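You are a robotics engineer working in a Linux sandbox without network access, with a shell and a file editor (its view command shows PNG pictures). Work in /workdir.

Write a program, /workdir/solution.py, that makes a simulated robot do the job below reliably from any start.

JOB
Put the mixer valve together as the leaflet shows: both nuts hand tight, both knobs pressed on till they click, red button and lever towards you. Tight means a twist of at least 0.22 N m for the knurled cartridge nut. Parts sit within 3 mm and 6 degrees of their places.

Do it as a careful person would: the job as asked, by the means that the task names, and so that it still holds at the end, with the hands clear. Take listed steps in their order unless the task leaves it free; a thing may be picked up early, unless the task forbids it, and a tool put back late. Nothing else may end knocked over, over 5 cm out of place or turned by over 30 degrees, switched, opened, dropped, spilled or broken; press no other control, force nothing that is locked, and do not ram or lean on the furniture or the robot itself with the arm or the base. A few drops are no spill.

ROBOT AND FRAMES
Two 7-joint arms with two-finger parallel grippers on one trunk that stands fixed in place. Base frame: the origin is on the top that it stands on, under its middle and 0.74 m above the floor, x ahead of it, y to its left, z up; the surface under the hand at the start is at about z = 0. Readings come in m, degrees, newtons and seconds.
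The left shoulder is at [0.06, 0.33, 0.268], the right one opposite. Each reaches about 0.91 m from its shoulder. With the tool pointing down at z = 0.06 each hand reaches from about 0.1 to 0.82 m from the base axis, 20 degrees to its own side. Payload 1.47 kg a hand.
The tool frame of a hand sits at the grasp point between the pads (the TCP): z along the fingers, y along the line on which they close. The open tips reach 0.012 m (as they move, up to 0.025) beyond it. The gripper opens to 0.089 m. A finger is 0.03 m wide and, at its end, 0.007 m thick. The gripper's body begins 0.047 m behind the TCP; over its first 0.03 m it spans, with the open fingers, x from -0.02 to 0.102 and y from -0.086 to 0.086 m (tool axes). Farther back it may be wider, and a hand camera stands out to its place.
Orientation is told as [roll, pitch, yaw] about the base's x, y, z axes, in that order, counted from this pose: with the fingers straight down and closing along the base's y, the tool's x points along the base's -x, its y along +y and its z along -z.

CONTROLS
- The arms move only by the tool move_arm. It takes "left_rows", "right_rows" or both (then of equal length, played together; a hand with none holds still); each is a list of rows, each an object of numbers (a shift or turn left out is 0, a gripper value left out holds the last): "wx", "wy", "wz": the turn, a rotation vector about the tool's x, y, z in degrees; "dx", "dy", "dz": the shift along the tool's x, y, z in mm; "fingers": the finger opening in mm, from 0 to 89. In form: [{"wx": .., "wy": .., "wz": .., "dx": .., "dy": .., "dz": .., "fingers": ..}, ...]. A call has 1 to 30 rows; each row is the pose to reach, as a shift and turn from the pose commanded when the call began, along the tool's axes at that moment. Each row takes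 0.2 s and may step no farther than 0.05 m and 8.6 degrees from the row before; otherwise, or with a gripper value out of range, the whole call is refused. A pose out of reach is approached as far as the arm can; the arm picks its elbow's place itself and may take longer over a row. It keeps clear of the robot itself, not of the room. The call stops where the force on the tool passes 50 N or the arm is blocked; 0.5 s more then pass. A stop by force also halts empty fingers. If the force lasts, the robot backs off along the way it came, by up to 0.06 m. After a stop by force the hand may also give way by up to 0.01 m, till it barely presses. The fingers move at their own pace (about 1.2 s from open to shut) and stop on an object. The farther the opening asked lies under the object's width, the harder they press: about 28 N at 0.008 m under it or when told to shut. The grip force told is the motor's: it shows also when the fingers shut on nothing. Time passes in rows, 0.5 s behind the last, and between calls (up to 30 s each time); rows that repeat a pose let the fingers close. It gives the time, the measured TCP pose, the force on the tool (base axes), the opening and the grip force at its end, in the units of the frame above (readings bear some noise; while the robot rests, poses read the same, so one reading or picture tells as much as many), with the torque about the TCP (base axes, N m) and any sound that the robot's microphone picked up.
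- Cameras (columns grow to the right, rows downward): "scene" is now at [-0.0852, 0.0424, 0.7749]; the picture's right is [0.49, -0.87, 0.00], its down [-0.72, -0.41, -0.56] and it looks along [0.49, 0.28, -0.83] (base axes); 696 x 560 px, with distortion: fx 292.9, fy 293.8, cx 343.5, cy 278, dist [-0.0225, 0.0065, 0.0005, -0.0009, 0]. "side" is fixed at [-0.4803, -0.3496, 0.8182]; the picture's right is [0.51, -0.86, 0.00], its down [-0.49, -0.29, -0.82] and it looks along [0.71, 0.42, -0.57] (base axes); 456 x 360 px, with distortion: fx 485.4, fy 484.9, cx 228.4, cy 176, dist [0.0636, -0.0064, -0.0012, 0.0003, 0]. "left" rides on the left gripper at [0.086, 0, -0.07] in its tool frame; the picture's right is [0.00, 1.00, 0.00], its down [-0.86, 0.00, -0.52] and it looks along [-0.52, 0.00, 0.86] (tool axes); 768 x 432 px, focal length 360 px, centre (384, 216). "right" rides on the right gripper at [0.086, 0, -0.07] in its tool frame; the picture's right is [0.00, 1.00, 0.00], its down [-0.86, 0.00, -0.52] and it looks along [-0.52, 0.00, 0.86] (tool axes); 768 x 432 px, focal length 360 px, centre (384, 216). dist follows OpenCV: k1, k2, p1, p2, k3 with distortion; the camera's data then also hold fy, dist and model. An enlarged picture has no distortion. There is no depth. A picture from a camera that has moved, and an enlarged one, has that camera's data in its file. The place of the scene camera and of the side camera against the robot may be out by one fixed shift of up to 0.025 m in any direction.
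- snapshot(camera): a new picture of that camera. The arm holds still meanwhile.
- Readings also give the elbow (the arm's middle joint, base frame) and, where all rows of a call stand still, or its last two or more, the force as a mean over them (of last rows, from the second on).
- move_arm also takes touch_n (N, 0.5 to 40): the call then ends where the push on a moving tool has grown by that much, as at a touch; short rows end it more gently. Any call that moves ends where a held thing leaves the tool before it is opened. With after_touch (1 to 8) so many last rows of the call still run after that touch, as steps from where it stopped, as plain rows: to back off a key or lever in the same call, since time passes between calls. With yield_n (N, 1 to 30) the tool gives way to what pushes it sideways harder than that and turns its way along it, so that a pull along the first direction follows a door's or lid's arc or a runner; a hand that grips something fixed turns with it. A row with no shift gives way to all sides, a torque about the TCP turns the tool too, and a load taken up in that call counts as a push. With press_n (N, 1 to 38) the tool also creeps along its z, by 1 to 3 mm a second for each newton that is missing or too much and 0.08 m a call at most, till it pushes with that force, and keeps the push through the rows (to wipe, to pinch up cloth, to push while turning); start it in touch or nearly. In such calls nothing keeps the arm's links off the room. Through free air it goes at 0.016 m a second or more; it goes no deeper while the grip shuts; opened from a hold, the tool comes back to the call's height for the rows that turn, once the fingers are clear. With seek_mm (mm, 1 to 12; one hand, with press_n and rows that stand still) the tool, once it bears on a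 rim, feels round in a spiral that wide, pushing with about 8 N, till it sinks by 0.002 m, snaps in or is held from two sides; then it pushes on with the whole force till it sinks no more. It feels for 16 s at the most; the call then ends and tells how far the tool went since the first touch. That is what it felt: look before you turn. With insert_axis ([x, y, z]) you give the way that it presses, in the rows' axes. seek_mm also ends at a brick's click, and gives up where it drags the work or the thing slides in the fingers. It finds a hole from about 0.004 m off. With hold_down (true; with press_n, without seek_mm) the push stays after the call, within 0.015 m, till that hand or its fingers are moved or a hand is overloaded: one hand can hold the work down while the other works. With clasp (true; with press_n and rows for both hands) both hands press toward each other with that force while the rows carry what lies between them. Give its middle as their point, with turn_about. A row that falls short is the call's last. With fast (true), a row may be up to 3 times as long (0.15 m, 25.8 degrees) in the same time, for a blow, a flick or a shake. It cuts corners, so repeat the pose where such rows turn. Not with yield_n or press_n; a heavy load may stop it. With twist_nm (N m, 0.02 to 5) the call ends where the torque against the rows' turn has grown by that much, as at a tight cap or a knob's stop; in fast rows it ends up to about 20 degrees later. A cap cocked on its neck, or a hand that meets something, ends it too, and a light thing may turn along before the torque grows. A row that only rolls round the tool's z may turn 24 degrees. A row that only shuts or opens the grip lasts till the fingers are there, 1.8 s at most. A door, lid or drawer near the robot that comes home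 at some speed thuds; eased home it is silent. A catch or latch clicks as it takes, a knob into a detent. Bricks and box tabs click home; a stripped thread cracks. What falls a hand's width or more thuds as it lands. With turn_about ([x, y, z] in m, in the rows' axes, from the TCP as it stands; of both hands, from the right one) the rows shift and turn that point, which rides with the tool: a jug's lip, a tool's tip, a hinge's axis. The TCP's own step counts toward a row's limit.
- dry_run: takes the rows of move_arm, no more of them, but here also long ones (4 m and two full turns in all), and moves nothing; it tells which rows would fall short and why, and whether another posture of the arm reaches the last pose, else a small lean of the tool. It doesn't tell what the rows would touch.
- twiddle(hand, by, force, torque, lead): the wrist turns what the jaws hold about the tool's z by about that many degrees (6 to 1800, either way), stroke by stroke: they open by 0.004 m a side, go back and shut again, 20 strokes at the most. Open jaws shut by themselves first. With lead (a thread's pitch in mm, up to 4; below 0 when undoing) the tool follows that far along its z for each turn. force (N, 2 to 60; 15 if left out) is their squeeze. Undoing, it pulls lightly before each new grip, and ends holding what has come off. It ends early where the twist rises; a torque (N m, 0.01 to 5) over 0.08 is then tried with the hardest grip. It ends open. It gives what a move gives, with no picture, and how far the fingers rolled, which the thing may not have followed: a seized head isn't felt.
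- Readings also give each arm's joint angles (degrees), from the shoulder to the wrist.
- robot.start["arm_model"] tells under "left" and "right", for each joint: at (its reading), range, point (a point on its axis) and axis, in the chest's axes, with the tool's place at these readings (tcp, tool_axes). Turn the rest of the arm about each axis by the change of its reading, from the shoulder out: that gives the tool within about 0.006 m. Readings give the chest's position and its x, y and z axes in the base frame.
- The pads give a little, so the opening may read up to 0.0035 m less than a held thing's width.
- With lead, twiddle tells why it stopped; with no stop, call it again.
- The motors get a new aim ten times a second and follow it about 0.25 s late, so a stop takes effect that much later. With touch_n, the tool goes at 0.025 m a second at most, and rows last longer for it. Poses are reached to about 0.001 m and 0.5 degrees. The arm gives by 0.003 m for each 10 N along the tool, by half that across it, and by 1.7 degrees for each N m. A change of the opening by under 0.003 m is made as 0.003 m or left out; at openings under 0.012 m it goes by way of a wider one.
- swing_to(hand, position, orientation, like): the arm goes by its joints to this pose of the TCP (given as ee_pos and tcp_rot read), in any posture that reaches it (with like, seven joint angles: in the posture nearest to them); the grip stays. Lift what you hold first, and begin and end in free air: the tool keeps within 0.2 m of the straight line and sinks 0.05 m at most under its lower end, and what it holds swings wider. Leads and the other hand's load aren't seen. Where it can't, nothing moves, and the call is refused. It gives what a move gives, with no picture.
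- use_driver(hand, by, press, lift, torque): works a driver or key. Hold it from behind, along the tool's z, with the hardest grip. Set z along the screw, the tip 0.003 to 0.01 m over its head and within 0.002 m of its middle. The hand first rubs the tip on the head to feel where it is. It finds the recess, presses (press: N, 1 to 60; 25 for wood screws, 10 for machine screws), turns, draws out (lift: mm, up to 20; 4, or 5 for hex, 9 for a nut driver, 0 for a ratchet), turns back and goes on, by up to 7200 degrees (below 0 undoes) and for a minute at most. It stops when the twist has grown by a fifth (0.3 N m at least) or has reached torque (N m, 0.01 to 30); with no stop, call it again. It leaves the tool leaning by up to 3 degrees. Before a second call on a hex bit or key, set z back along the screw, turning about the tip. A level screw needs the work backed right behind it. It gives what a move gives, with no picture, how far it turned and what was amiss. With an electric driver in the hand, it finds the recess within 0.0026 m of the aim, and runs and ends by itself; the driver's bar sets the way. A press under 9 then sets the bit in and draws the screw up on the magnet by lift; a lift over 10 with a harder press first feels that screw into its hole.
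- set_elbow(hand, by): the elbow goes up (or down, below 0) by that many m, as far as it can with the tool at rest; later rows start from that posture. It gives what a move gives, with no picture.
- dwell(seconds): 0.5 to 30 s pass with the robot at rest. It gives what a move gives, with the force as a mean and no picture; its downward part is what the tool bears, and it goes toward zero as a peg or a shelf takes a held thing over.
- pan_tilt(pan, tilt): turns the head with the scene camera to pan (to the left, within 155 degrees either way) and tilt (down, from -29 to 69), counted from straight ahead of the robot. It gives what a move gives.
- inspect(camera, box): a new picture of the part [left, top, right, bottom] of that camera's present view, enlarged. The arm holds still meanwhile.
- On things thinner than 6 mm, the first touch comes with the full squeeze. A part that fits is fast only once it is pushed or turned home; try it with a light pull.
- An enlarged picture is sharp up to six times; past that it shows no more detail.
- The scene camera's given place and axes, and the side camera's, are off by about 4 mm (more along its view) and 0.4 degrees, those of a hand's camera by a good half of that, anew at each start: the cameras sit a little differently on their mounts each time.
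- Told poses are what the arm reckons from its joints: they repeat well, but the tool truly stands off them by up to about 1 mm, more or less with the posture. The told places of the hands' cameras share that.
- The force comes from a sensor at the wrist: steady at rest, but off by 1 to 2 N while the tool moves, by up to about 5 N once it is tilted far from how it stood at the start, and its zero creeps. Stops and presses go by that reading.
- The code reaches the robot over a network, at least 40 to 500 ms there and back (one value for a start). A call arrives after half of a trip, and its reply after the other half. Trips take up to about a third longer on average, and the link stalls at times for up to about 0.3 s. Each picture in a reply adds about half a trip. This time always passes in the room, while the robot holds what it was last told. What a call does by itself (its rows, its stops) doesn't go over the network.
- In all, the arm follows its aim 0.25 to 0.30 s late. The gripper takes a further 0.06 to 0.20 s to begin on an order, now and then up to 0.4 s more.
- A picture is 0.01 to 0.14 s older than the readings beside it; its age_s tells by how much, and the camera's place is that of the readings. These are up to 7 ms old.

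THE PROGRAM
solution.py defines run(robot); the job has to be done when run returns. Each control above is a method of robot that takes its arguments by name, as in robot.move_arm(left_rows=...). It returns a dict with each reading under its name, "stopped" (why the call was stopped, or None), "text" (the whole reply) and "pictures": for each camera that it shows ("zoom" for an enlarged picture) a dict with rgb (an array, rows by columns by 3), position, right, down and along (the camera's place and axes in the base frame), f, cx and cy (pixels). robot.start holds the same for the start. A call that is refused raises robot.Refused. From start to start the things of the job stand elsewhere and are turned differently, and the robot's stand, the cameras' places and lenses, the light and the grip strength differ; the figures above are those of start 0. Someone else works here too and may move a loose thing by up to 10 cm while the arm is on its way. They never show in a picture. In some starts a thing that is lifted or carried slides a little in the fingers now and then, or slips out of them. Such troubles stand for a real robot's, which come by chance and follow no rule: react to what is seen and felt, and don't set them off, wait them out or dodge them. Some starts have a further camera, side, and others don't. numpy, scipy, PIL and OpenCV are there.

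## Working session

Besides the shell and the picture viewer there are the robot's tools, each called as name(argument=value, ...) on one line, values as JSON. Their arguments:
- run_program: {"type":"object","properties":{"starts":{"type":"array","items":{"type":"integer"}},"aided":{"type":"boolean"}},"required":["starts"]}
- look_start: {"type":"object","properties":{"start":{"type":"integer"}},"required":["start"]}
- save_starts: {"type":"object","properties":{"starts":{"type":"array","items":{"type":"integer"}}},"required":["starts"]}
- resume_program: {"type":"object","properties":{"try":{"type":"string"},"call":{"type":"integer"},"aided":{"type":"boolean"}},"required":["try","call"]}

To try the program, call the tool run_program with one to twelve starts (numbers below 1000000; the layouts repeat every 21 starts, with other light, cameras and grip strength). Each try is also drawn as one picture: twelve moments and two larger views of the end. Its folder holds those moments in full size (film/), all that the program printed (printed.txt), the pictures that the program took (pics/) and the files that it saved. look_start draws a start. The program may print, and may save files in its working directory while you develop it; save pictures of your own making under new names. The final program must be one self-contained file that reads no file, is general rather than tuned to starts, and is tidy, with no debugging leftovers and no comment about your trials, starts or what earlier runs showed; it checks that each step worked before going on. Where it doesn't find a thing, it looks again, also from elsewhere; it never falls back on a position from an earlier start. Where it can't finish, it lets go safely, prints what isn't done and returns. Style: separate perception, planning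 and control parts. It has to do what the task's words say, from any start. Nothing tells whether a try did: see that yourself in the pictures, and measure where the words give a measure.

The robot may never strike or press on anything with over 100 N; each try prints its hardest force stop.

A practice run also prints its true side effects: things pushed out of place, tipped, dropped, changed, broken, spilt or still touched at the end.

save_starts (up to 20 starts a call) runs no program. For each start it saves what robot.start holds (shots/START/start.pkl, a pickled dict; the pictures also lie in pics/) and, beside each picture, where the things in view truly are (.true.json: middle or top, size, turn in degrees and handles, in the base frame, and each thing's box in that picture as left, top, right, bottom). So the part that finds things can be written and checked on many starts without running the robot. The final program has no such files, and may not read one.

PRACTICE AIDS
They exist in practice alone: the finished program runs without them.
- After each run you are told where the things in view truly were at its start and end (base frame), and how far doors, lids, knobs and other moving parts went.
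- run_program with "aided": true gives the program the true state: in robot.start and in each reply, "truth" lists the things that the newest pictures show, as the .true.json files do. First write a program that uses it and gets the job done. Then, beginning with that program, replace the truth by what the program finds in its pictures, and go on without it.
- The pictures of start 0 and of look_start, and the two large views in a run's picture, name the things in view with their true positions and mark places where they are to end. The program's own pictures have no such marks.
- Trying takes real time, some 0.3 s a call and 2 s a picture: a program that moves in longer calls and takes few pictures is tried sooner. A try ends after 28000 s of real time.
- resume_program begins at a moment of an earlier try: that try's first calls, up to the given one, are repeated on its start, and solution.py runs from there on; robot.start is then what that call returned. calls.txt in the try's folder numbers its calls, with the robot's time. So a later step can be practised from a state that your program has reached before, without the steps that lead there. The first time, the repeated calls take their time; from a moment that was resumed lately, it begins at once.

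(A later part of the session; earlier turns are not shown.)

View /tmp/m1.png

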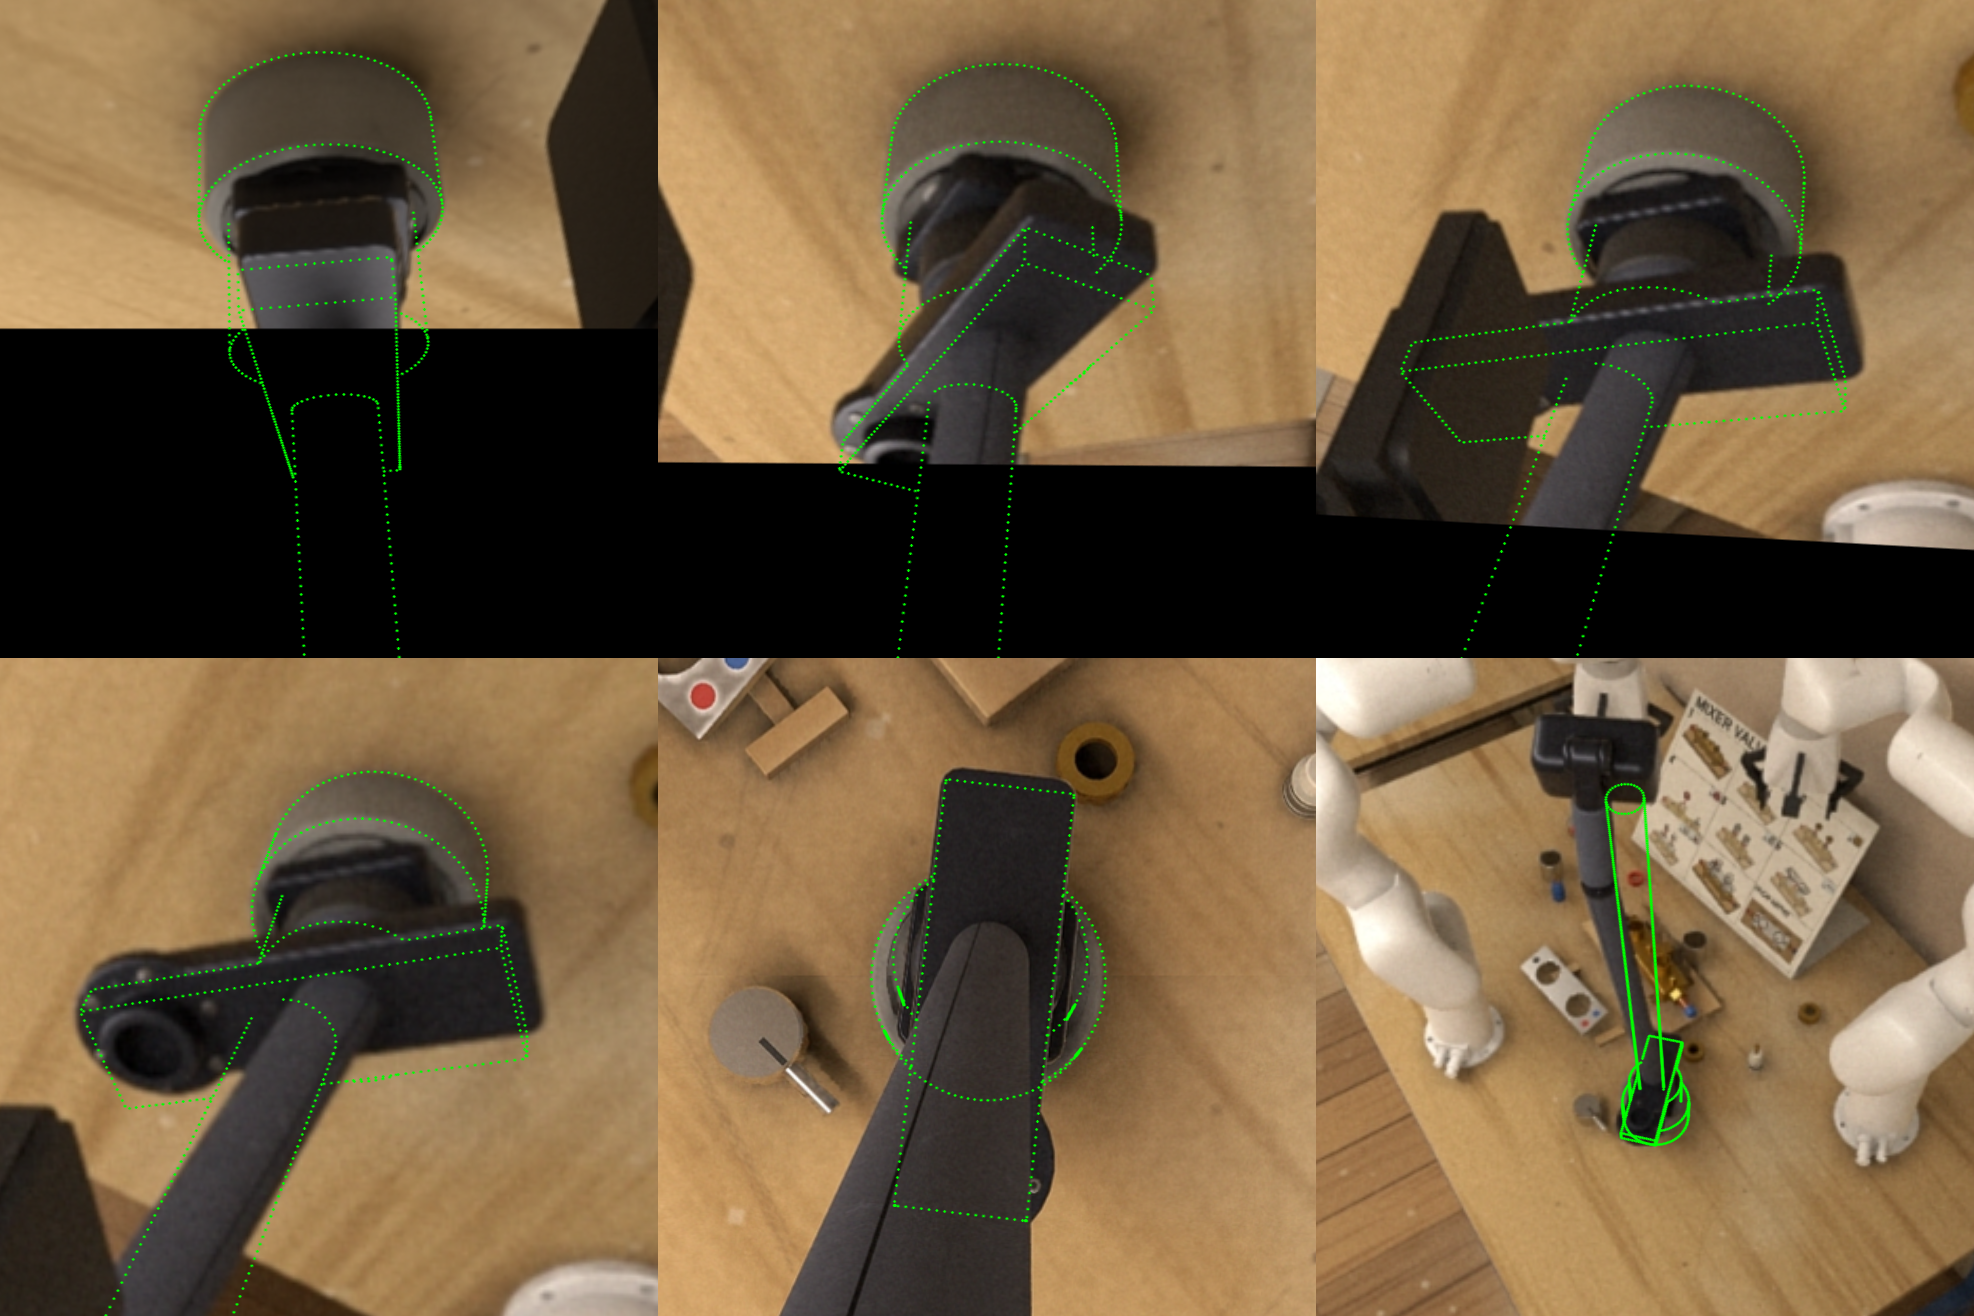

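```bash
cd /workdir; ls; wc -l src/*; cat src/a_geometry.py src/b_shapes.py
```

```text
__pycache__
explib.py
main.py
pics
runs
shots
solution.py
src
start0
tools
valves.pkl
  103 src/a_geometry.py
  223 src/b_shapes.py
  232 src/c_vision.py
  139 src/d_find.py
   95 src/e_kin.py
  792 total
"""Assembles the mixer valve in the leaflet's order, with two arms and their cameras.

Lengths are in mm, angles in degrees, poses are 4 x 4 matrices in the base frame.
The valve's own frame has its origin on the bench under its middle, x from the red to the
blue pipe end and y to the back. A part's frame has its origin in the middle of its foot.
"""
import itertools
from dataclasses import dataclass, field
from functools import cached_property

import cv2
import numpy as np
from scipy.spatial.transform import Rotation

cv2.setNumThreads(1)

# =============================================================================
# Geometry
# =============================================================================

UP = np.array([0.0, 0.0, 1.0])
inv = np.linalg.inv
norm = np.linalg.norm


def shift(x=0.0, y=0.0, z=0.0):
    pose = np.eye(4)
    pose[:3, 3] = x, y, z
    return pose


def turn(x=0.0, y=0.0, z=0.0):
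    """The pose of a rotation vector."""
    pose = np.eye(4)
    pose[:3, :3] = Rotation.from_rotvec(np.radians([x, y, z])).as_matrix()
    return pose


def nudge(six):
    """The pose of a shift followed by a rotation vector."""
    return shift(*six[:3]) @ turn(*six[3:])


def as_six(pose):
    return np.r_[pose[:3, 3], np.degrees(Rotation.from_matrix(pose[:3, :3]).as_rotvec())]


def frame(x, y, z, origin):
    """A pose from three nearly square axes."""
    u, _, vt = np.linalg.svd(np.column_stack([x, y, z]))
    pose = shift(*origin)
    pose[:3, :3] = u @ vt
    return pose


def apply(pose, points):
    return np.asarray(points) @ pose[:3, :3].T + pose[:3, 3]


def place(pose):
    return pose[:3, 3]


def heading(vector):
    return float(np.degrees(np.arctan2(vector[1], vector[0])))


def yaw_of(pose):
    return heading(pose[:3, 0])


def tilt_of(pose):
    return float(np.degrees(np.arccos(np.clip(pose[2, 2], -1, 1))))


def wrap(angle):
    return (angle + 180) % 360 - 180


def apart(a, b):
    """The level distance between two poses."""
    return float(norm(place(a)[:2] - place(b)[:2]))


def disc(reach, step):
    """Level offsets on a grid, up to a distance."""
    line = np.arange(-int(reach / step), int(reach / step) + 1) * float(step)
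    x, y = (a.ravel() for a in np.meshgrid(line, line))
    return np.c_[x, y, 0 * x][np.hypot(x, y) <= reach + 0.45 * step]


DOWN = turn(y=180)


def upright_tool(position, yaw):
    """The tool pose with the fingers straight down."""
    return shift(*position) @ turn(z=yaw) @ DOWN


def finger_reach(opening):
    """How far the finger tips stand beyond the TCP; they swing on 55 mm links."""
    return float(np.sqrt(55.0 ** 2 - (opening / 2 - 9) ** 2) - 30)

# =============================================================================
# Shapes of the valve and its parts
# =============================================================================

RED, BLUE, BRASS, GREY, DARK, ANY = range(6)
LIFT_OFF = 0.15  # sight lines start this far outside a surface


def ring_points(radius, count):
    """Points on a level circle, with the outward and the forward direction at each."""
    angle = (np.arange(count) + 0.5) * 2 * np.pi / count
    out = np.c_[np.cos(angle), np.sin(angle), np.zeros(count)]
    return radius * out, out, np.cross(UP, out)


def spread(start, end, spacing):
    """Points along a line, clear of its ends."""
    count = max(1, round(norm(np.subtract(end, start)) / spacing))
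    return np.linspace(start, end, 2 * count + 1)[1::2]


def rows_of(*columns):
    """A table with one row for each point of the first column."""
    return np.column_stack([np.broadcast_to(c, (len(columns[0]), np.shape(c)[-1])) for c in columns])


class Lathe:
    """A body of revolution. Its profile lists (radius, height, paint of the face that follows),
    outward along the foot, up the outside and inward along the top."""

    def __init__(self, *profile, pose=shift()):
        self.pose = pose
        self.corners = np.array([corner[:2] for corner in profile], float)
        self.paints = [corner[2] for corner in profile]
        self.ends = np.roll(self.corners, -1, axis=0)
        run = self.ends - self.corners
        self.normals = run[:, ::-1] * [1, -1] / norm(run, axis=1)[:, None]
        self.radius, top = self.corners.max(0)
        self.low = np.array([-self.radius, -self.radius, self.corners[:, 1].min()])
        self.high = np.array([self.radius, self.radius, top])
        cells = (self.corners - [0, self.low[2]]) * 20
        self.section = np.zeros(cells.max(0).astype(int)[::-1] + 3, np.uint8)
        cv2.fillPoly(self.section, [np.round(cells + [0, 1]).astype(np.int32)], 1)

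    def contains(self, p):
        row = np.clip((p[..., 2] - self.low[2]) * 20 + 1.5, 0, self.section.shape[0] - 1)
        column = np.minimum(np.hypot(p[..., 0], p[..., 1]) * 20 + 0.5, self.section.shape[1] - 1)
        return self.section[row.astype(int), column.astype(int)] > 0

    def distance(self, p):
        radial = np.hypot(p[..., 0], p[..., 1]) - self.radius
        axial = np.maximum(self.low[2] - p[..., 2], p[..., 2] - self.high[2])
        return np.minimum(np.maximum(radial, axial), 0) + np.hypot(np.maximum(radial, 0), np.maximum(axial, 0))

    def creases(self, spacing):
        for (radius, z), (nr, nz) in zip(self.corners, self.normals + np.roll(self.normals, 1, axis=0)):
            if radius > 0:
                points, out, forward = ring_points(radius, max(10, round(6.3 * radius / spacing)))
                yield rows_of(points + z * UP, (nr * out + nz * UP) / np.hypot(nr, nz), forward)

    def outlines(self, eye, spacing):
        level = np.hypot(eye[0], eye[1])
        for (r0, z0), (r1, z1) in zip(self.corners, self.ends):
            if r0 == r1 and z1 - z0 > 3 and level > r0:
                for side in (-1, 1):
                    angle = np.arctan2(eye[1], eye[0]) + side * np.arccos(r0 / level)
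                    out = np.array([np.cos(angle), np.sin(angle), 0])
                    yield rows_of(spread(r0 * out + z0 * UP, r0 * out + z1 * UP, spacing), out, UP)

    def skin(self, spacing):
        for start, end, (nr, nz), paint in zip(self.corners, self.ends, self.normals, self.paints):
            for radius, z in spread(start, end, spacing) if paint != ANY else ():
                points, out, _ = ring_points(radius, max(4, round(6.3 * radius / spacing)))
                yield rows_of(points + z * UP, nr * out + nz * UP, [paint])


def rod(radius, bottom, top, paint, pose=shift()):
    return Lathe((0, bottom, paint), (radius, bottom, paint), (radius, top, paint), (0, top, ANY), pose=pose)


class Block:
    """A box, perhaps with upright holes (x, y, radius)."""

    def __init__(self, low, high, paint=ANY, sides=None, holes=(), pose=shift()):
        self.low, self.high = np.array(low, float), np.array(high, float)
        self.paints = [paint if sides is None else sides] * 2 + [paint]
        self.holes, self.pose = holes, pose

    def in_hole(self, p, margin=0.0):
        found = np.zeros(p.shape[:-1], bool)
        for x, y, radius in self.holes:
            found |= np.hypot(p[..., 0] - x, p[..., 1] - y) < radius + margin
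        return found

    def contains(self, p):
        return ((p > self.low) & (p < self.high)).all(-1) & ~self.in_hole(p)

    def distance(self, p):
        gap = np.maximum(self.low - p, p - self.high)
        return np.minimum(gap.max(-1), 0) + norm(np.maximum(gap, 0), axis=-1)

    def creases(self, spacing):
        for axis, signs in itertools.product(range(3), itertools.product((-1, 1), repeat=2)):
            out, forward = np.insert(signs, axis, 0), np.eye(3)[axis]
            start, end = np.where(out > 0, self.high, self.low), np.where(out < 0, self.low, self.high)
            if norm(end - start) > 2:
                yield rows_of(spread(start, end, spacing), out / np.sqrt(2), forward)
        for (x, y, radius), (z, side) in itertools.product(self.holes, ((self.low[2], -1), (self.high[2], 1))):
            points, out, forward = ring_points(radius, round(6.3 * radius / spacing))
            yield rows_of(points + [x, y, z], (side * UP - out) / np.sqrt(2), forward)

    def outlines(self, eye, spacing):
        return ()

    def skin(self, spacing):
        for axis, (corner, side) in itertools.product(range(3), ((self.low, -1), (self.high, 1))):
            if self.paints[axis] != ANY:
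                lines = [[corner[k]] if k == axis else spread(self.low[k], self.high[k], spacing) for k in range(3)]
                points = np.array(list(itertools.product(*lines)))
                yield rows_of(points[~self.in_hole(points, 1)], side * np.eye(3)[axis], [self.paints[axis]])


def moved_rows(pose, table):
    """Rows of point, outward direction and forward direction or paint, in another frame."""
    table = table.copy()
    table[:, :3] = apply(pose, table[:, :3])
    for k in range(3, table.shape[1] - 2, 3):
        table[:, k:k + 3] = table[:, k:k + 3] @ pose[:3, :3].T
    return table


class Body:
    """A rigid thing made of lathes and blocks."""

    def __init__(self, *pieces, spacing=1.5):
        self.pieces, self.spacing = pieces, spacing
        self.backs = [inv(piece.pose) for piece in pieces]
        corners = np.vstack([apply(p.pose, list(itertools.product(*zip(p.low, p.high)))) for p in pieces])
        self.low, self.high = corners.min(0), corners.max(0)
        self.middle = (self.low + self.high) / 2
        self.size = norm(self.high - self.low) / 2

    def contains(self, points):
        return np.any([p.contains(apply(back, points)) for p, back in zip(self.pieces, self.backs)], axis=0)

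    def distance(self, points):
        return np.min([p.distance(apply(back, points)) for p, back in zip(self.pieces, self.backs)], axis=0)

    @cached_property
    def creases(self):
        table = np.vstack([moved_rows(p.pose, rows) for p in self.pieces for rows in p.creases(self.spacing)])
        return table[~self.contains(table[:, :3] + LIFT_OFF * table[:, 3:6])]

    @cached_property
    def skin(self):
        """Painted points; a later piece covers an earlier one."""
        table = np.zeros((0, 7))
        for piece, back in zip(self.pieces, self.backs):
            table = table[~piece.contains(apply(back, table[:, :3] - LIFT_OFF * table[:, 3:6]))]
            table = np.vstack([table] + [moved_rows(piece.pose, rows) for rows in piece.skin(2 * self.spacing)])
        return table

    def blocks(self, points, eye):
        """Whether the body stands between each point and the eye."""
        way = eye - points
        way /= norm(way, axis=1)[:, None]
        steps = np.cumsum(np.linspace(0.4, 3.0, 48))
        return self.contains(points[:, None] + way[:, None] * steps[:, None]).any(1)

    def in_sight(self, table, eye):
        return table[~self.blocks(table[:, :3] + LIFT_OFF * table[:, 3:6], eye)]

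    def edges_from(self, eye, most=10000):
        outlines = [moved_rows(p.pose, rows) for p, back in zip(self.pieces, self.backs)
                    for rows in p.outlines(apply(back, eye), self.spacing)]
        table = np.vstack([self.creases] + outlines)
        return self.in_sight(table[::1 + len(table) // most], eye)

    def skin_from(self, eye, most):
        way = eye - self.skin[:, :3]
        table = self.skin[(way * self.skin[:, 3:6]).sum(1) > 0.2 * norm(way, axis=1)]
        groups = [table[table[:, 6] == paint] for paint in range(ANY)]
        return self.in_sight(np.vstack([group[::1 + len(group) // most] for group in groups]), eye)


def cartridge_body(paint, band):
    return Body(Lathe((0, 0, paint), (12, 0, paint), (12, 3.3, ANY), (12, 5.3, band), (12, 20.4, ANY),
                      (12, 22.4, paint), (12, 26.5, paint), (9, 26.5, paint), (9, 41.2, paint),
                      (8.1, 43, paint), (0, 43, ANY)),
                Lathe((0, 42, ANY), (4, 42, BRASS), (4, 62, BRASS), (3, 63, BRASS), (0, 63, ANY)))


def knob_body(*marks):
    return Body(Lathe((0, 0, ANY), (20.7, 0, ANY), (20.7, 27.4, ANY), (19.5, 29, GREY), (0, 29, ANY)), *marks)


WHITE_CARTRIDGE = cartridge_body(GREY, ANY)
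BLUE_CARTRIDGE = cartridge_body(BLUE, BLUE)
NUT = Body(Lathe((15.2, 0, BRASS), (17.7, 0, BRASS), (17.7, 14.5, BRASS), (16.9, 16, BRASS),
                 (9.35, 16, BRASS), (9.35, 9.5, ANY), (15.2, 9.5, ANY)))
STOP_RING = Body(Lathe((10.25, 0, RED), (14.7, 0, RED), (14.7, 9, RED), (10.25, 9, RED),
                       (9.25, 7.5, RED), (9.25, 1.6, RED)))
SLEEVE = Body(Lathe((18.5, 0, ANY), (21, 0, ANY), (21, 45, GREY), (18.5, 45, DARK)))
FACE_PLATE = Body(Block((-88, -28, 0), (88, 28, 8), GREY, ANY, holes=[(-42, 0, 21.9), (42, 0, 21.9)]),
                  rod(5.9, 7.6, 8, ANY, shift(76)), rod(5.9, 7.6, 8, RED, shift(-76, 12)),
                  rod(5.9, 7.6, 8, BLUE, shift(-76, -12)), spacing=2.0)
TEMPERATURE_KNOB = knob_body(Block((-4.4, -25.7, 17.5), (4.4, -12.3, 30.5), RED))
LEVER_KNOB = knob_body(Block((-1.2, -19, 28.6), (1.2, -4, 29), ANY),
                       rod(3.4, 19, 47.7, GREY, shift(z=22) @ turn(x=90)))

BORE_X = 42.0
BOSS = ((12.25, 47, ANY), (15, 47, BRASS), (15, 73, BRASS), (13.5, 73, BRASS), (12.25, 71.7, BRASS))
POST = ((0, 47, ANY), (5, 47, BRASS), (5, 67, BRASS), (3.9, 68, BRASS), (0, 68, ANY))
VALVE = Body(Block((-134, -55, 0), (134, 55, 16)), Block((-81, -22, 16), (81, 22, 48), BRASS),
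             *[Lathe(*BOSS, pose=shift(x)) for x in (-BORE_X, BORE_X)],
             *[Lathe(*POST, pose=shift(x)) for x in (-75, 0, 75)],
             *[rod(4, 16, 23, ANY, shift(x, y)) for x in (-68, 68) for y in (-34, 34)],
             *[rod(radius, near, far, paint, shift(z=33) @ turn(y=90 * side))
               for side, cap in ((-1, RED), (1, BLUE))
               for radius, near, far, paint in ((7.5, 81, 118, ANY), (8.3, 118, 132, cap))], spacing=2.0)
SHEET = shift(y=-96) @ turn(x=60.5)
LEAFLET = Body(Block((-210, 0, -2), (210, 304, 0), GREY, ANY, pose=SHEET), spacing=8.0)
```

```bash
cd /workdir; cat src/c_vision.py src/d_find.py
```

```text
# =============================================================================
# Perception: pictures and model matching
# =============================================================================


def ramp(values, zero, one):
    return np.clip((values - zero) / (one - zero), 0, 1)


def tones(rgb):
    """Redness, yellowness and lightness, on a logarithmic scale."""
    r, g, b = np.moveaxis(np.log(rgb.astype(np.float32) + 12), -1, 0)
    return np.stack([r - g, g - b, (r + g) / 2], axis=-1)


class View:
    """A picture with its pinhole camera. `wood` holds the bench's tones in that camera."""

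    def __init__(self, rgb, pose, focal, centre, wood):
        self.rgb, self.pose, self.focal, self.centre, self.wood = rgb, pose, focal, np.asarray(centre), wood
        self.eye = place(pose)
        self.extent = np.array(rgb.shape[1::-1])

    def posed(self, pose):
        return View(self.rgb, pose, self.focal, self.centre, self.wood)

    def pixels(self, seen):
        """Where points of the camera's frame fall in the picture."""
        return seen[..., :2] / np.maximum(seen[..., 2:], 1) * self.focal + self.centre

    def project(self, points):
        return self.pixels(apply(inv(self.pose), points))

    def covers(self, pixels, border=2):
        return ((pixels > border) & (pixels < self.extent - border)).all(-1)

    def density(self, point):
        """Pixels per mm at a point."""
        return self.focal / max(apply(inv(self.pose), point)[2], 1)

    def near(self, point, radius, grain):
        """The picture as a camera at the same spot would take it, aimed at a point, at `grain` mm a pixel."""
        ahead = (point - self.eye) / norm(point - self.eye)
        down = np.cross(ahead, self.pose[:3, 0])
        pose = frame(np.cross(down, ahead), down, ahead, self.eye)
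        finer = int(np.clip(np.ceil(self.density(point) * grain - 0.2), 1, 4))
        half, focal = int(radius / grain) + 4, norm(point - self.eye) / grain
        rays = np.array([[1, 0, 0.5 - half * finer], [0, 1, 0.5 - half * finer], [0, 0, focal * finer]])
        lens = np.array([[self.focal, 0, self.centre[0] - 0.5], [0, self.focal, self.centre[1] - 0.5], [0, 0, 1]])
        rgb = cv2.warpPerspective(self.rgb, lens @ self.pose[:3, :3].T @ pose[:3, :3] @ rays, (2 * half * finer,) * 2,
                                  flags=cv2.INTER_LINEAR | cv2.WARP_INVERSE_MAP, borderValue=(0, 0, 0))
        rgb = cv2.resize(rgb, (2 * half, 2 * half), interpolation=cv2.INTER_AREA)
        return View(rgb, pose, focal, (half, half), self.wood)

    def sample(self, points):
        """The colours at a grid of points; black where the picture ends."""
        pixels = (self.project(points) - 0.5).astype(np.float32)
        return cv2.remap(self.rgb, pixels[..., 0], pixels[..., 1], cv2.INTER_LINEAR)

    @cached_property
    def smooth(self):
        return cv2.GaussianBlur(np.log(self.rgb.astype(np.float32) + 20), (0, 0), 1.0)

    @cached_property
    def edges(self):
        """Edge strength from 0 to 1, as a complex number whose phase is twice the edge's direction."""
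        shades = cv2.GaussianBlur(tones(self.rgb), (0, 0), 0.8) * np.float32([1.5, 1.5, 1])
        slope = (cv2.Scharr(shades, -1, 1, 0) + 1j * cv2.Scharr(shades, -1, 0, 1)) / 32
        square = (slope * slope).sum(-1)
        known = cv2.erode(self.rgb.any(-1).astype(np.uint8), np.ones((5, 5), np.uint8))
        return (known * square / (abs(square) + 0.04 ** 2)).astype(np.complex64)

    @cached_property
    def paints(self):
        return paint_maps(self.rgb, self.wood)


def stitch(tiles, focal):
    """One view from enlarged parts of a camera's picture."""
    low = np.min([-t.centre * focal / t.focal for t in tiles], axis=0)
    high = np.max([(t.extent - t.centre) * focal / t.focal for t in tiles], axis=0)
    width, height = np.ceil(high - low).astype(int)
    rgb = np.zeros((height, width, 3), np.uint8)
    for tile in tiles:
        k = focal / tile.focal
        warp = np.c_[k * np.eye(2), k * (0.5 - tile.centre) - low - 0.5]
        cv2.warpAffine(tile.rgb, warp, (width, height), rgb, borderMode=cv2.BORDER_TRANSPARENT)
    return View(rgb, tiles[0].pose, focal, -low, tiles[0].wood)


def paint_maps(rgb, wood):
    """How well each pixel fits each paint, from 0 to 1."""
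    red, yellow, light = np.moveaxis(tones(rgb) - wood.astype(np.float32), -1, 0)
    warmth = yellow + red
    maps = [ramp(red - 0.3 * np.maximum(yellow, 0), 0.15, 0.4),
            ramp(-warmth, 0.75, 1.05),
            ramp(yellow, 0.1, 0.3) * ramp(red, 0.35, 0.2),
            ramp(-yellow, 0.04, 0.16) * ramp(-warmth, 1.05, 0.8) * ramp(red, 0.2, 0.05) * ramp(light, -1.2, -0.8),
            ramp(-light, 0.3, 0.8)]
    return np.array(maps) * rgb.any(-1)


def edge_points(view, body, pose, screens, most=10000):
    """The body's edges in sight, in its own frame. `screens` lists (body, pose) that may hide some."""
    return unscreened(view, body.edges_from(apply(inv(pose), view.eye), most), pose, screens)


def unscreened(view, table, pose, screens):
    for screen, screen_pose in screens:
        back = inv(screen_pose)
        table = table[~screen.blocks(apply(back @ pose, table[:, :3]), apply(back, view.eye))]
    return table


def edge_normals(view, placement, table):
    """The pixels of edge points and the directions across the edges there."""
    pixels = view.pixels(apply(placement, table[:, :3]))
    along = view.pixels(apply(placement, table[:, :3] + 0.1 * table[:, 6:9])) - pixels
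    return pixels, along[:, ::-1] * [1, -1] / (norm(along, axis=1)[:, None] + 1e-9)


def match(view, body, pose, offsets, screens=(), most=260):
    """How well the edges and the paints fit, each from 0 to 1, with the body shifted by each offset."""
    placement = inv(view.pose) @ pose
    moves = (offsets @ view.pose[:3, :3]).astype(np.float32)

    def cells(points):
        x, y, z = apply(placement, points).astype(np.float32).T[:, :, None] + moves.T[:, None]
        zoom = np.float32(view.focal) / np.maximum(z, 1)
        column = np.clip(x * zoom + np.float32(view.centre[0]), 0, int(view.extent[0]) - 1).astype(np.int32)
        row = np.clip(y * zoom + np.float32(view.centre[1]), 0, int(view.extent[1]) - 1).astype(np.int32)
        return row * int(view.extent[0]) + column

    edges = edge_points(view, body, pose, screens, most)
    skin = unscreened(view, body.skin_from(apply(inv(pose), view.eye), most // 6), pose, screens)
    if len(edges) < 8 or len(skin) < 3:
        return np.zeros((2, len(offsets)))
    across = edge_normals(view, placement, edges)[1] @ [1, -1j]
    edge_fit = ((across ** 2).astype(np.complex64) @ view.edges.ravel()[cells(edges[:, :3])]).real / len(edges)
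    paint_fit, weights = 0, 0
    for paint in np.unique(skin[:, 6]).astype(int):
        points = skin[skin[:, 6] == paint, :3]
        weight = min(len(points), 12)
        paint_fit = paint_fit + weight * np.log(0.1 + 0.9 * view.paints[paint].ravel()[cells(points)].mean(0))
        weights += weight
    return np.array([np.maximum(edge_fit, 0), np.exp(paint_fit / weights)])


def best_match(view, body, poses, offsets, screens=(), most=260):
    """The best score over poses and offsets, and its pose."""
    best = (-1.0, None)
    for pose in poses:
        edge_fit, paint_fit = match(view, body, pose, offsets, screens, most)
        scores = np.sqrt((edge_fit + 0.02) * paint_fit)
        k = scores.argmax()
        if scores[k] > best[0]:
            best = (float(scores[k]), shift(*offsets[k]) @ pose)
    return best


def nearest_edges(view, pixels, normals, window):
    """How far off the strongest nearby edge lies along each normal, and its strength."""
    steps = np.arange(-window - 1, window + 1.01, 0.5)
    profile = 0
    for side in (-1.5, 0, 1.5):
        start = pixels - 0.5 + side * normals[:, ::-1] * [-1, 1]
        grid = (start[:, None] + steps[:, None] * normals[:, None]).astype(np.float32)
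        profile = profile + cv2.remap(view.smooth, grid[..., 0], grid[..., 1], cv2.INTER_LINEAR,
                                      borderMode=cv2.BORDER_REPLICATE) / 3
    slope = norm(profile[:, 2:] - profile[:, :-2], axis=2)
    before, here, after = slope[:, :-2], slope[:, 1:-1], slope[:, 2:]
    merit = np.sqrt(here) * ((here > before) & (here >= after)) * np.exp(-(steps[2:-2] / window) ** 2)
    pick = np.arange(len(pixels)), merit.argmax(1)
    bend = np.minimum(before[pick] - 2 * here[pick] + after[pick], -1e-9)
    found = merit[pick] > 0
    return (steps[2:-2][pick[1]] + 0.25 * (before[pick] - after[pick]) / bend) * found, here[pick] * found


def fit_edges(views, body, placement, sigma, screens=(), windows=(2.0, 1.2, 0.7, 0.45, 0.45)):
    """The parameters that lay the body's edges on those in the pictures.

    placement(x, view) gives the poses of the camera and of the body; sigma tells how far each
    parameter may stray from zero; windows are the search widths in mm, round by round.
    """
    sigma = np.asarray(sigma, float)
    x = np.zeros(len(sigma))
    free = np.flatnonzero(sigma)
    tables = []
    for view in views:
        camera, pose = placement(x, view)
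        tables.append(edge_points(view.posed(camera), body, pose, screens))

    def in_camera(x, view):
        camera, pose = placement(x, view)
        return inv(camera) @ pose

    for window in windows:
        slopes, gaps, weights, scales = [], [], [], []
        for view, table in zip(views, tables):
            seen = in_camera(x, view)
            pixels, normals = edge_normals(view, seen, table)
            inside = view.covers(pixels, 4)
            if inside.sum() < 8:
                continue
            points, pixels, normals = table[inside, :3], pixels[inside], normals[inside]
            width = max(1.5, window * view.focal / np.median(apply(seen, points)[:, 2]))
            gap, strength = nearest_edges(view, pixels, normals, width)
            moved = [view.pixels(apply(in_camera(x + 0.01 * np.eye(len(x))[k], view), points)) for k in free]
            slopes.append(np.column_stack([((m - pixels) * normals).sum(1) / 0.01 for m in moved]))
            gaps.append(gap)
            weights.append(ramp(strength, 0.008, 0.04) * min(1, 60 / len(gap)))
            scales.append(np.full(len(gap), width / 3))
        if not gaps:
            break
        slope, gap, weight, scale = (np.concatenate(a) for a in (slopes, gaps, weights, scales))
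        step, prior = np.zeros(len(free)), sigma[free] ** -2
        for _ in range(6):
            robust = weight / (scale ** 2 + (gap - slope @ step) ** 2)
            step = np.linalg.solve(slope.T * robust @ slope + np.diag(prior), slope.T @ (robust * gap) - prior * x[free])
        x[free] += step
    return x


def refine(view, body, pose, sigma, screens=(), axes=shift(), **options):
    """The body's pose after a fit; sigma holds shifts and turns about its middle, along the given axes."""
    pivot = shift(*apply(pose, body.middle) - place(axes)) @ axes

    def moved(x):
        return pivot @ nudge(x) @ inv(pivot) @ pose

    return moved(fit_edges([view], body, lambda x, _: (view.pose, moved(x)), sigma, screens, **options))

# =============================================================================
# Perception: finding the valve, its surroundings and the loose parts
# =============================================================================


@dataclass(eq=False)
class Kind:
    """A sort of part: how it looks and how it is held."""
    name: str
    body: Body
    count: int
    key: tuple  # the paint that gives it away: (paint, height, blob radius)
    turns: int  # how many turns about the upright look different
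    width: float  # across the grip
    tips: float  # height of the finger tips on the part


WHITE = Kind("white thermostatic cartridge", WHITE_CARTRIDGE, 1, (GREY, 32, 7), 1, 18.0, 29.0)
FLOW = Kind("blue flow cartridge", BLUE_CARTRIDGE, 1, (BLUE, 24, 8), 1, 18.0, 29.0)
NUTS = Kind("cartridge nut", NUT, 2, (BRASS, 13, 12), 1, 35.0, 5.5)
RING = Kind("red stop ring", STOP_RING, 1, (RED, 7, 10), 1, 29.6, 2.0)
SLEEVES = Kind("chrome sleeve", SLEEVE, 2, (DARK, 45, 12), 1, 42.3, 27.0)
PLATE = Kind("face plate", FACE_PLATE, 1, (GREY, 10, 30), 40, 56.0, 2.0)
KNOB = Kind("temperature knob", TEMPERATURE_KNOB, 1, (GREY, 29, 12), 18, 41.4, 10.0)
LEVER = Kind("lever knob", LEVER_KNOB, 1, (GREY, 29, 12), 24, 41.4, 10.0)
KINDS = (WHITE, FLOW, NUTS, RING, SLEEVES, PLATE, KNOB, LEVER)


@dataclass(eq=False)
class Part:
    kind: Kind
    pose: np.ndarray
    score: float = 0.0

    @property
    def middle(self):
        return apply(self.pose, self.kind.body.middle)


def level_grid(pose, half_x, half_y, step, height=0.0):
    x, y = np.meshgrid(np.arange(-half_x, half_x + 1, step), np.arange(-half_y, half_y + 1, step))
    return apply(pose, np.dstack([x, y, np.full(x.shape, height)]).astype(float))


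def wood_tones(view, points):
    """The bench's tones, from points of which most lie on bare wood."""
    rgb = view.sample(points).reshape(-1, 3)
    shades = tones(rgb[rgb.any(1)])
    return np.median(shades[shades[:, 1] > np.percentile(shades[:, 1], 20)], axis=0)


def blobs(view, grid, key, allowed, most):
    """The points of a grid where a paint is densest."""
    paint, height, radius = key
    points = grid + height * UP
    step = norm(grid[0, 1] - grid[0, 0])
    amount = paint_maps(view.sample(points), view.wood)[paint] * allowed
    density = cv2.GaussianBlur(amount, (0, 0), 0.7 * radius / step)
    density -= 0.6 * cv2.GaussianBlur(amount, (0, 0), 2.0 * radius / step)
    peaks = (density >= cv2.dilate(density, np.ones((int(radius / step) * 2 + 3,) * 2))) & (density > 0.05)
    return grid[peaks][np.argsort(-density[peaks])[:most]]


def turned(pose, angles, about=(0, 0, 0)):
    """The pose turned about the upright through one of its points."""
    pivot = apply(pose, about)
    return [shift(*pivot) @ turn(z=angle) @ shift(*-pivot) @ pose for angle in angles]


def find_valve(view):
    """The valve's score and pose in a wide picture."""
    grid = level_grid(shift(380), 400, 600, 4)
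    best = (0.0, None)
    for spot in blobs(view, grid, (BRASS, 45, 35), 1, 3):
        coarse = view.near(spot, 200, 3.5)
        _, pose = best_match(coarse, VALVE, turned(shift(*spot), range(0, 360, 8)), disc(30, 5), most=90)
        fine = view.near(spot, 200, 1.3)
        best = max(best, best_match(fine, VALVE, turned(pose, np.arange(-6, 7, 1.5)), disc(9, 1.5)), key=lambda b: b[0])
    return best


def find_leaflet(view, valve):
    """The score and pose of the leaflet, which stands behind the valve."""
    pose = valve @ shift(y=230)
    for grain, span, reach in ((8.0, 36, 220), (4.0, 6, 30), (1.6, 2, 8)):
        angles = np.arange(-span, span + 0.1, grain / 2)
        score, pose = best_match(view.near(place(pose) + 130 * UP, 300 + reach, grain), LEAFLET,
                                 turned(pose, angles), disc(reach, 1.2 * grain))
    return score, pose


def find_wall(view, valve, leaflet):
    """A pose on the bench's back edge with y into the wall; just behind the leaflet if no edge shows."""
    behind = apply(inv(valve) @ leaflet, [[-210, 90, 0], [210, 90, 0]])[:, 1].max()
    best = (0.012, valve @ shift(y=behind))
    for angle in np.arange(-8, 9):
        band = valve @ shift(y=behind + 110) @ turn(z=angle)
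        rgb = view.sample(level_grid(band, 620, 140, 3))
        shades = cv2.blur(tones(rgb)[..., 1], (15, 1))
        fall = np.where(rgb[:-4].any(-1) & rgb[4:].any(-1), shades[:-4] - shades[4:], 0)
        strength = np.clip(fall, -0.1, 0.1).mean(1)
        if strength.max() > best[0]:
            best = (strength.max(), band @ shift(y=3 * (strength.argmax() + 2) - 140))
    return best[1]


def locate(view, kind, stance, spot, reach, turns, screens=()):
    """The best fit of a part in a given stance, with its middle within reach of a spot on the bench."""
    body = kind.body
    middle = apply(stance, body.middle)
    pose = shift(spot[0] - middle[0], spot[1] - middle[1]) @ stance
    centre = apply(pose, body.middle)
    grain = max(1.4, body.size / 35) if turns > 1 else 1.2
    coarse = view.near(centre, body.size + reach + 4, grain)
    _, pose = best_match(coarse, body, turned(pose, np.arange(turns) * 360 / turns, body.middle),
                         disc(reach, 1.5 * grain), screens, most=110)
    fine = view.near(centre, body.size + reach + 4, max(0.8, 0.9 / view.density(centre)))
    angles = np.linspace(-1, 1, 5) * 200 / turns if turns > 1 else [0]
    score, pose = best_match(fine, body, turned(pose, angles, body.middle), disc(2.5 * grain, 0.8), screens)
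    return Part(kind, pose, score)


def overlap(a, b):
    """Whether two parts claim the same room."""
    return any(p.kind.body.distance(apply(inv(p.pose), q.middle)) < 5 for p, q in ((a, b), (b, a)))


def find_parts(view, kinds, grid, allowed, least):
    """The upright parts that a picture shows on the allowed points of a grid, best first."""
    found = []
    for kind in kinds:
        for spot in blobs(view, grid, kind.key, allowed, 6 if kind.key[0] == GREY else 3 + kind.count):
            found.append(locate(view, kind, shift(), spot, 30 if kind is PLATE else 20, kind.turns))
    kept = []
    for part in sorted(found, key=lambda p: -p.score):
        if part.score > least and not any(overlap(part, other) for other in kept):
            kept.append(part)
    return kept
```

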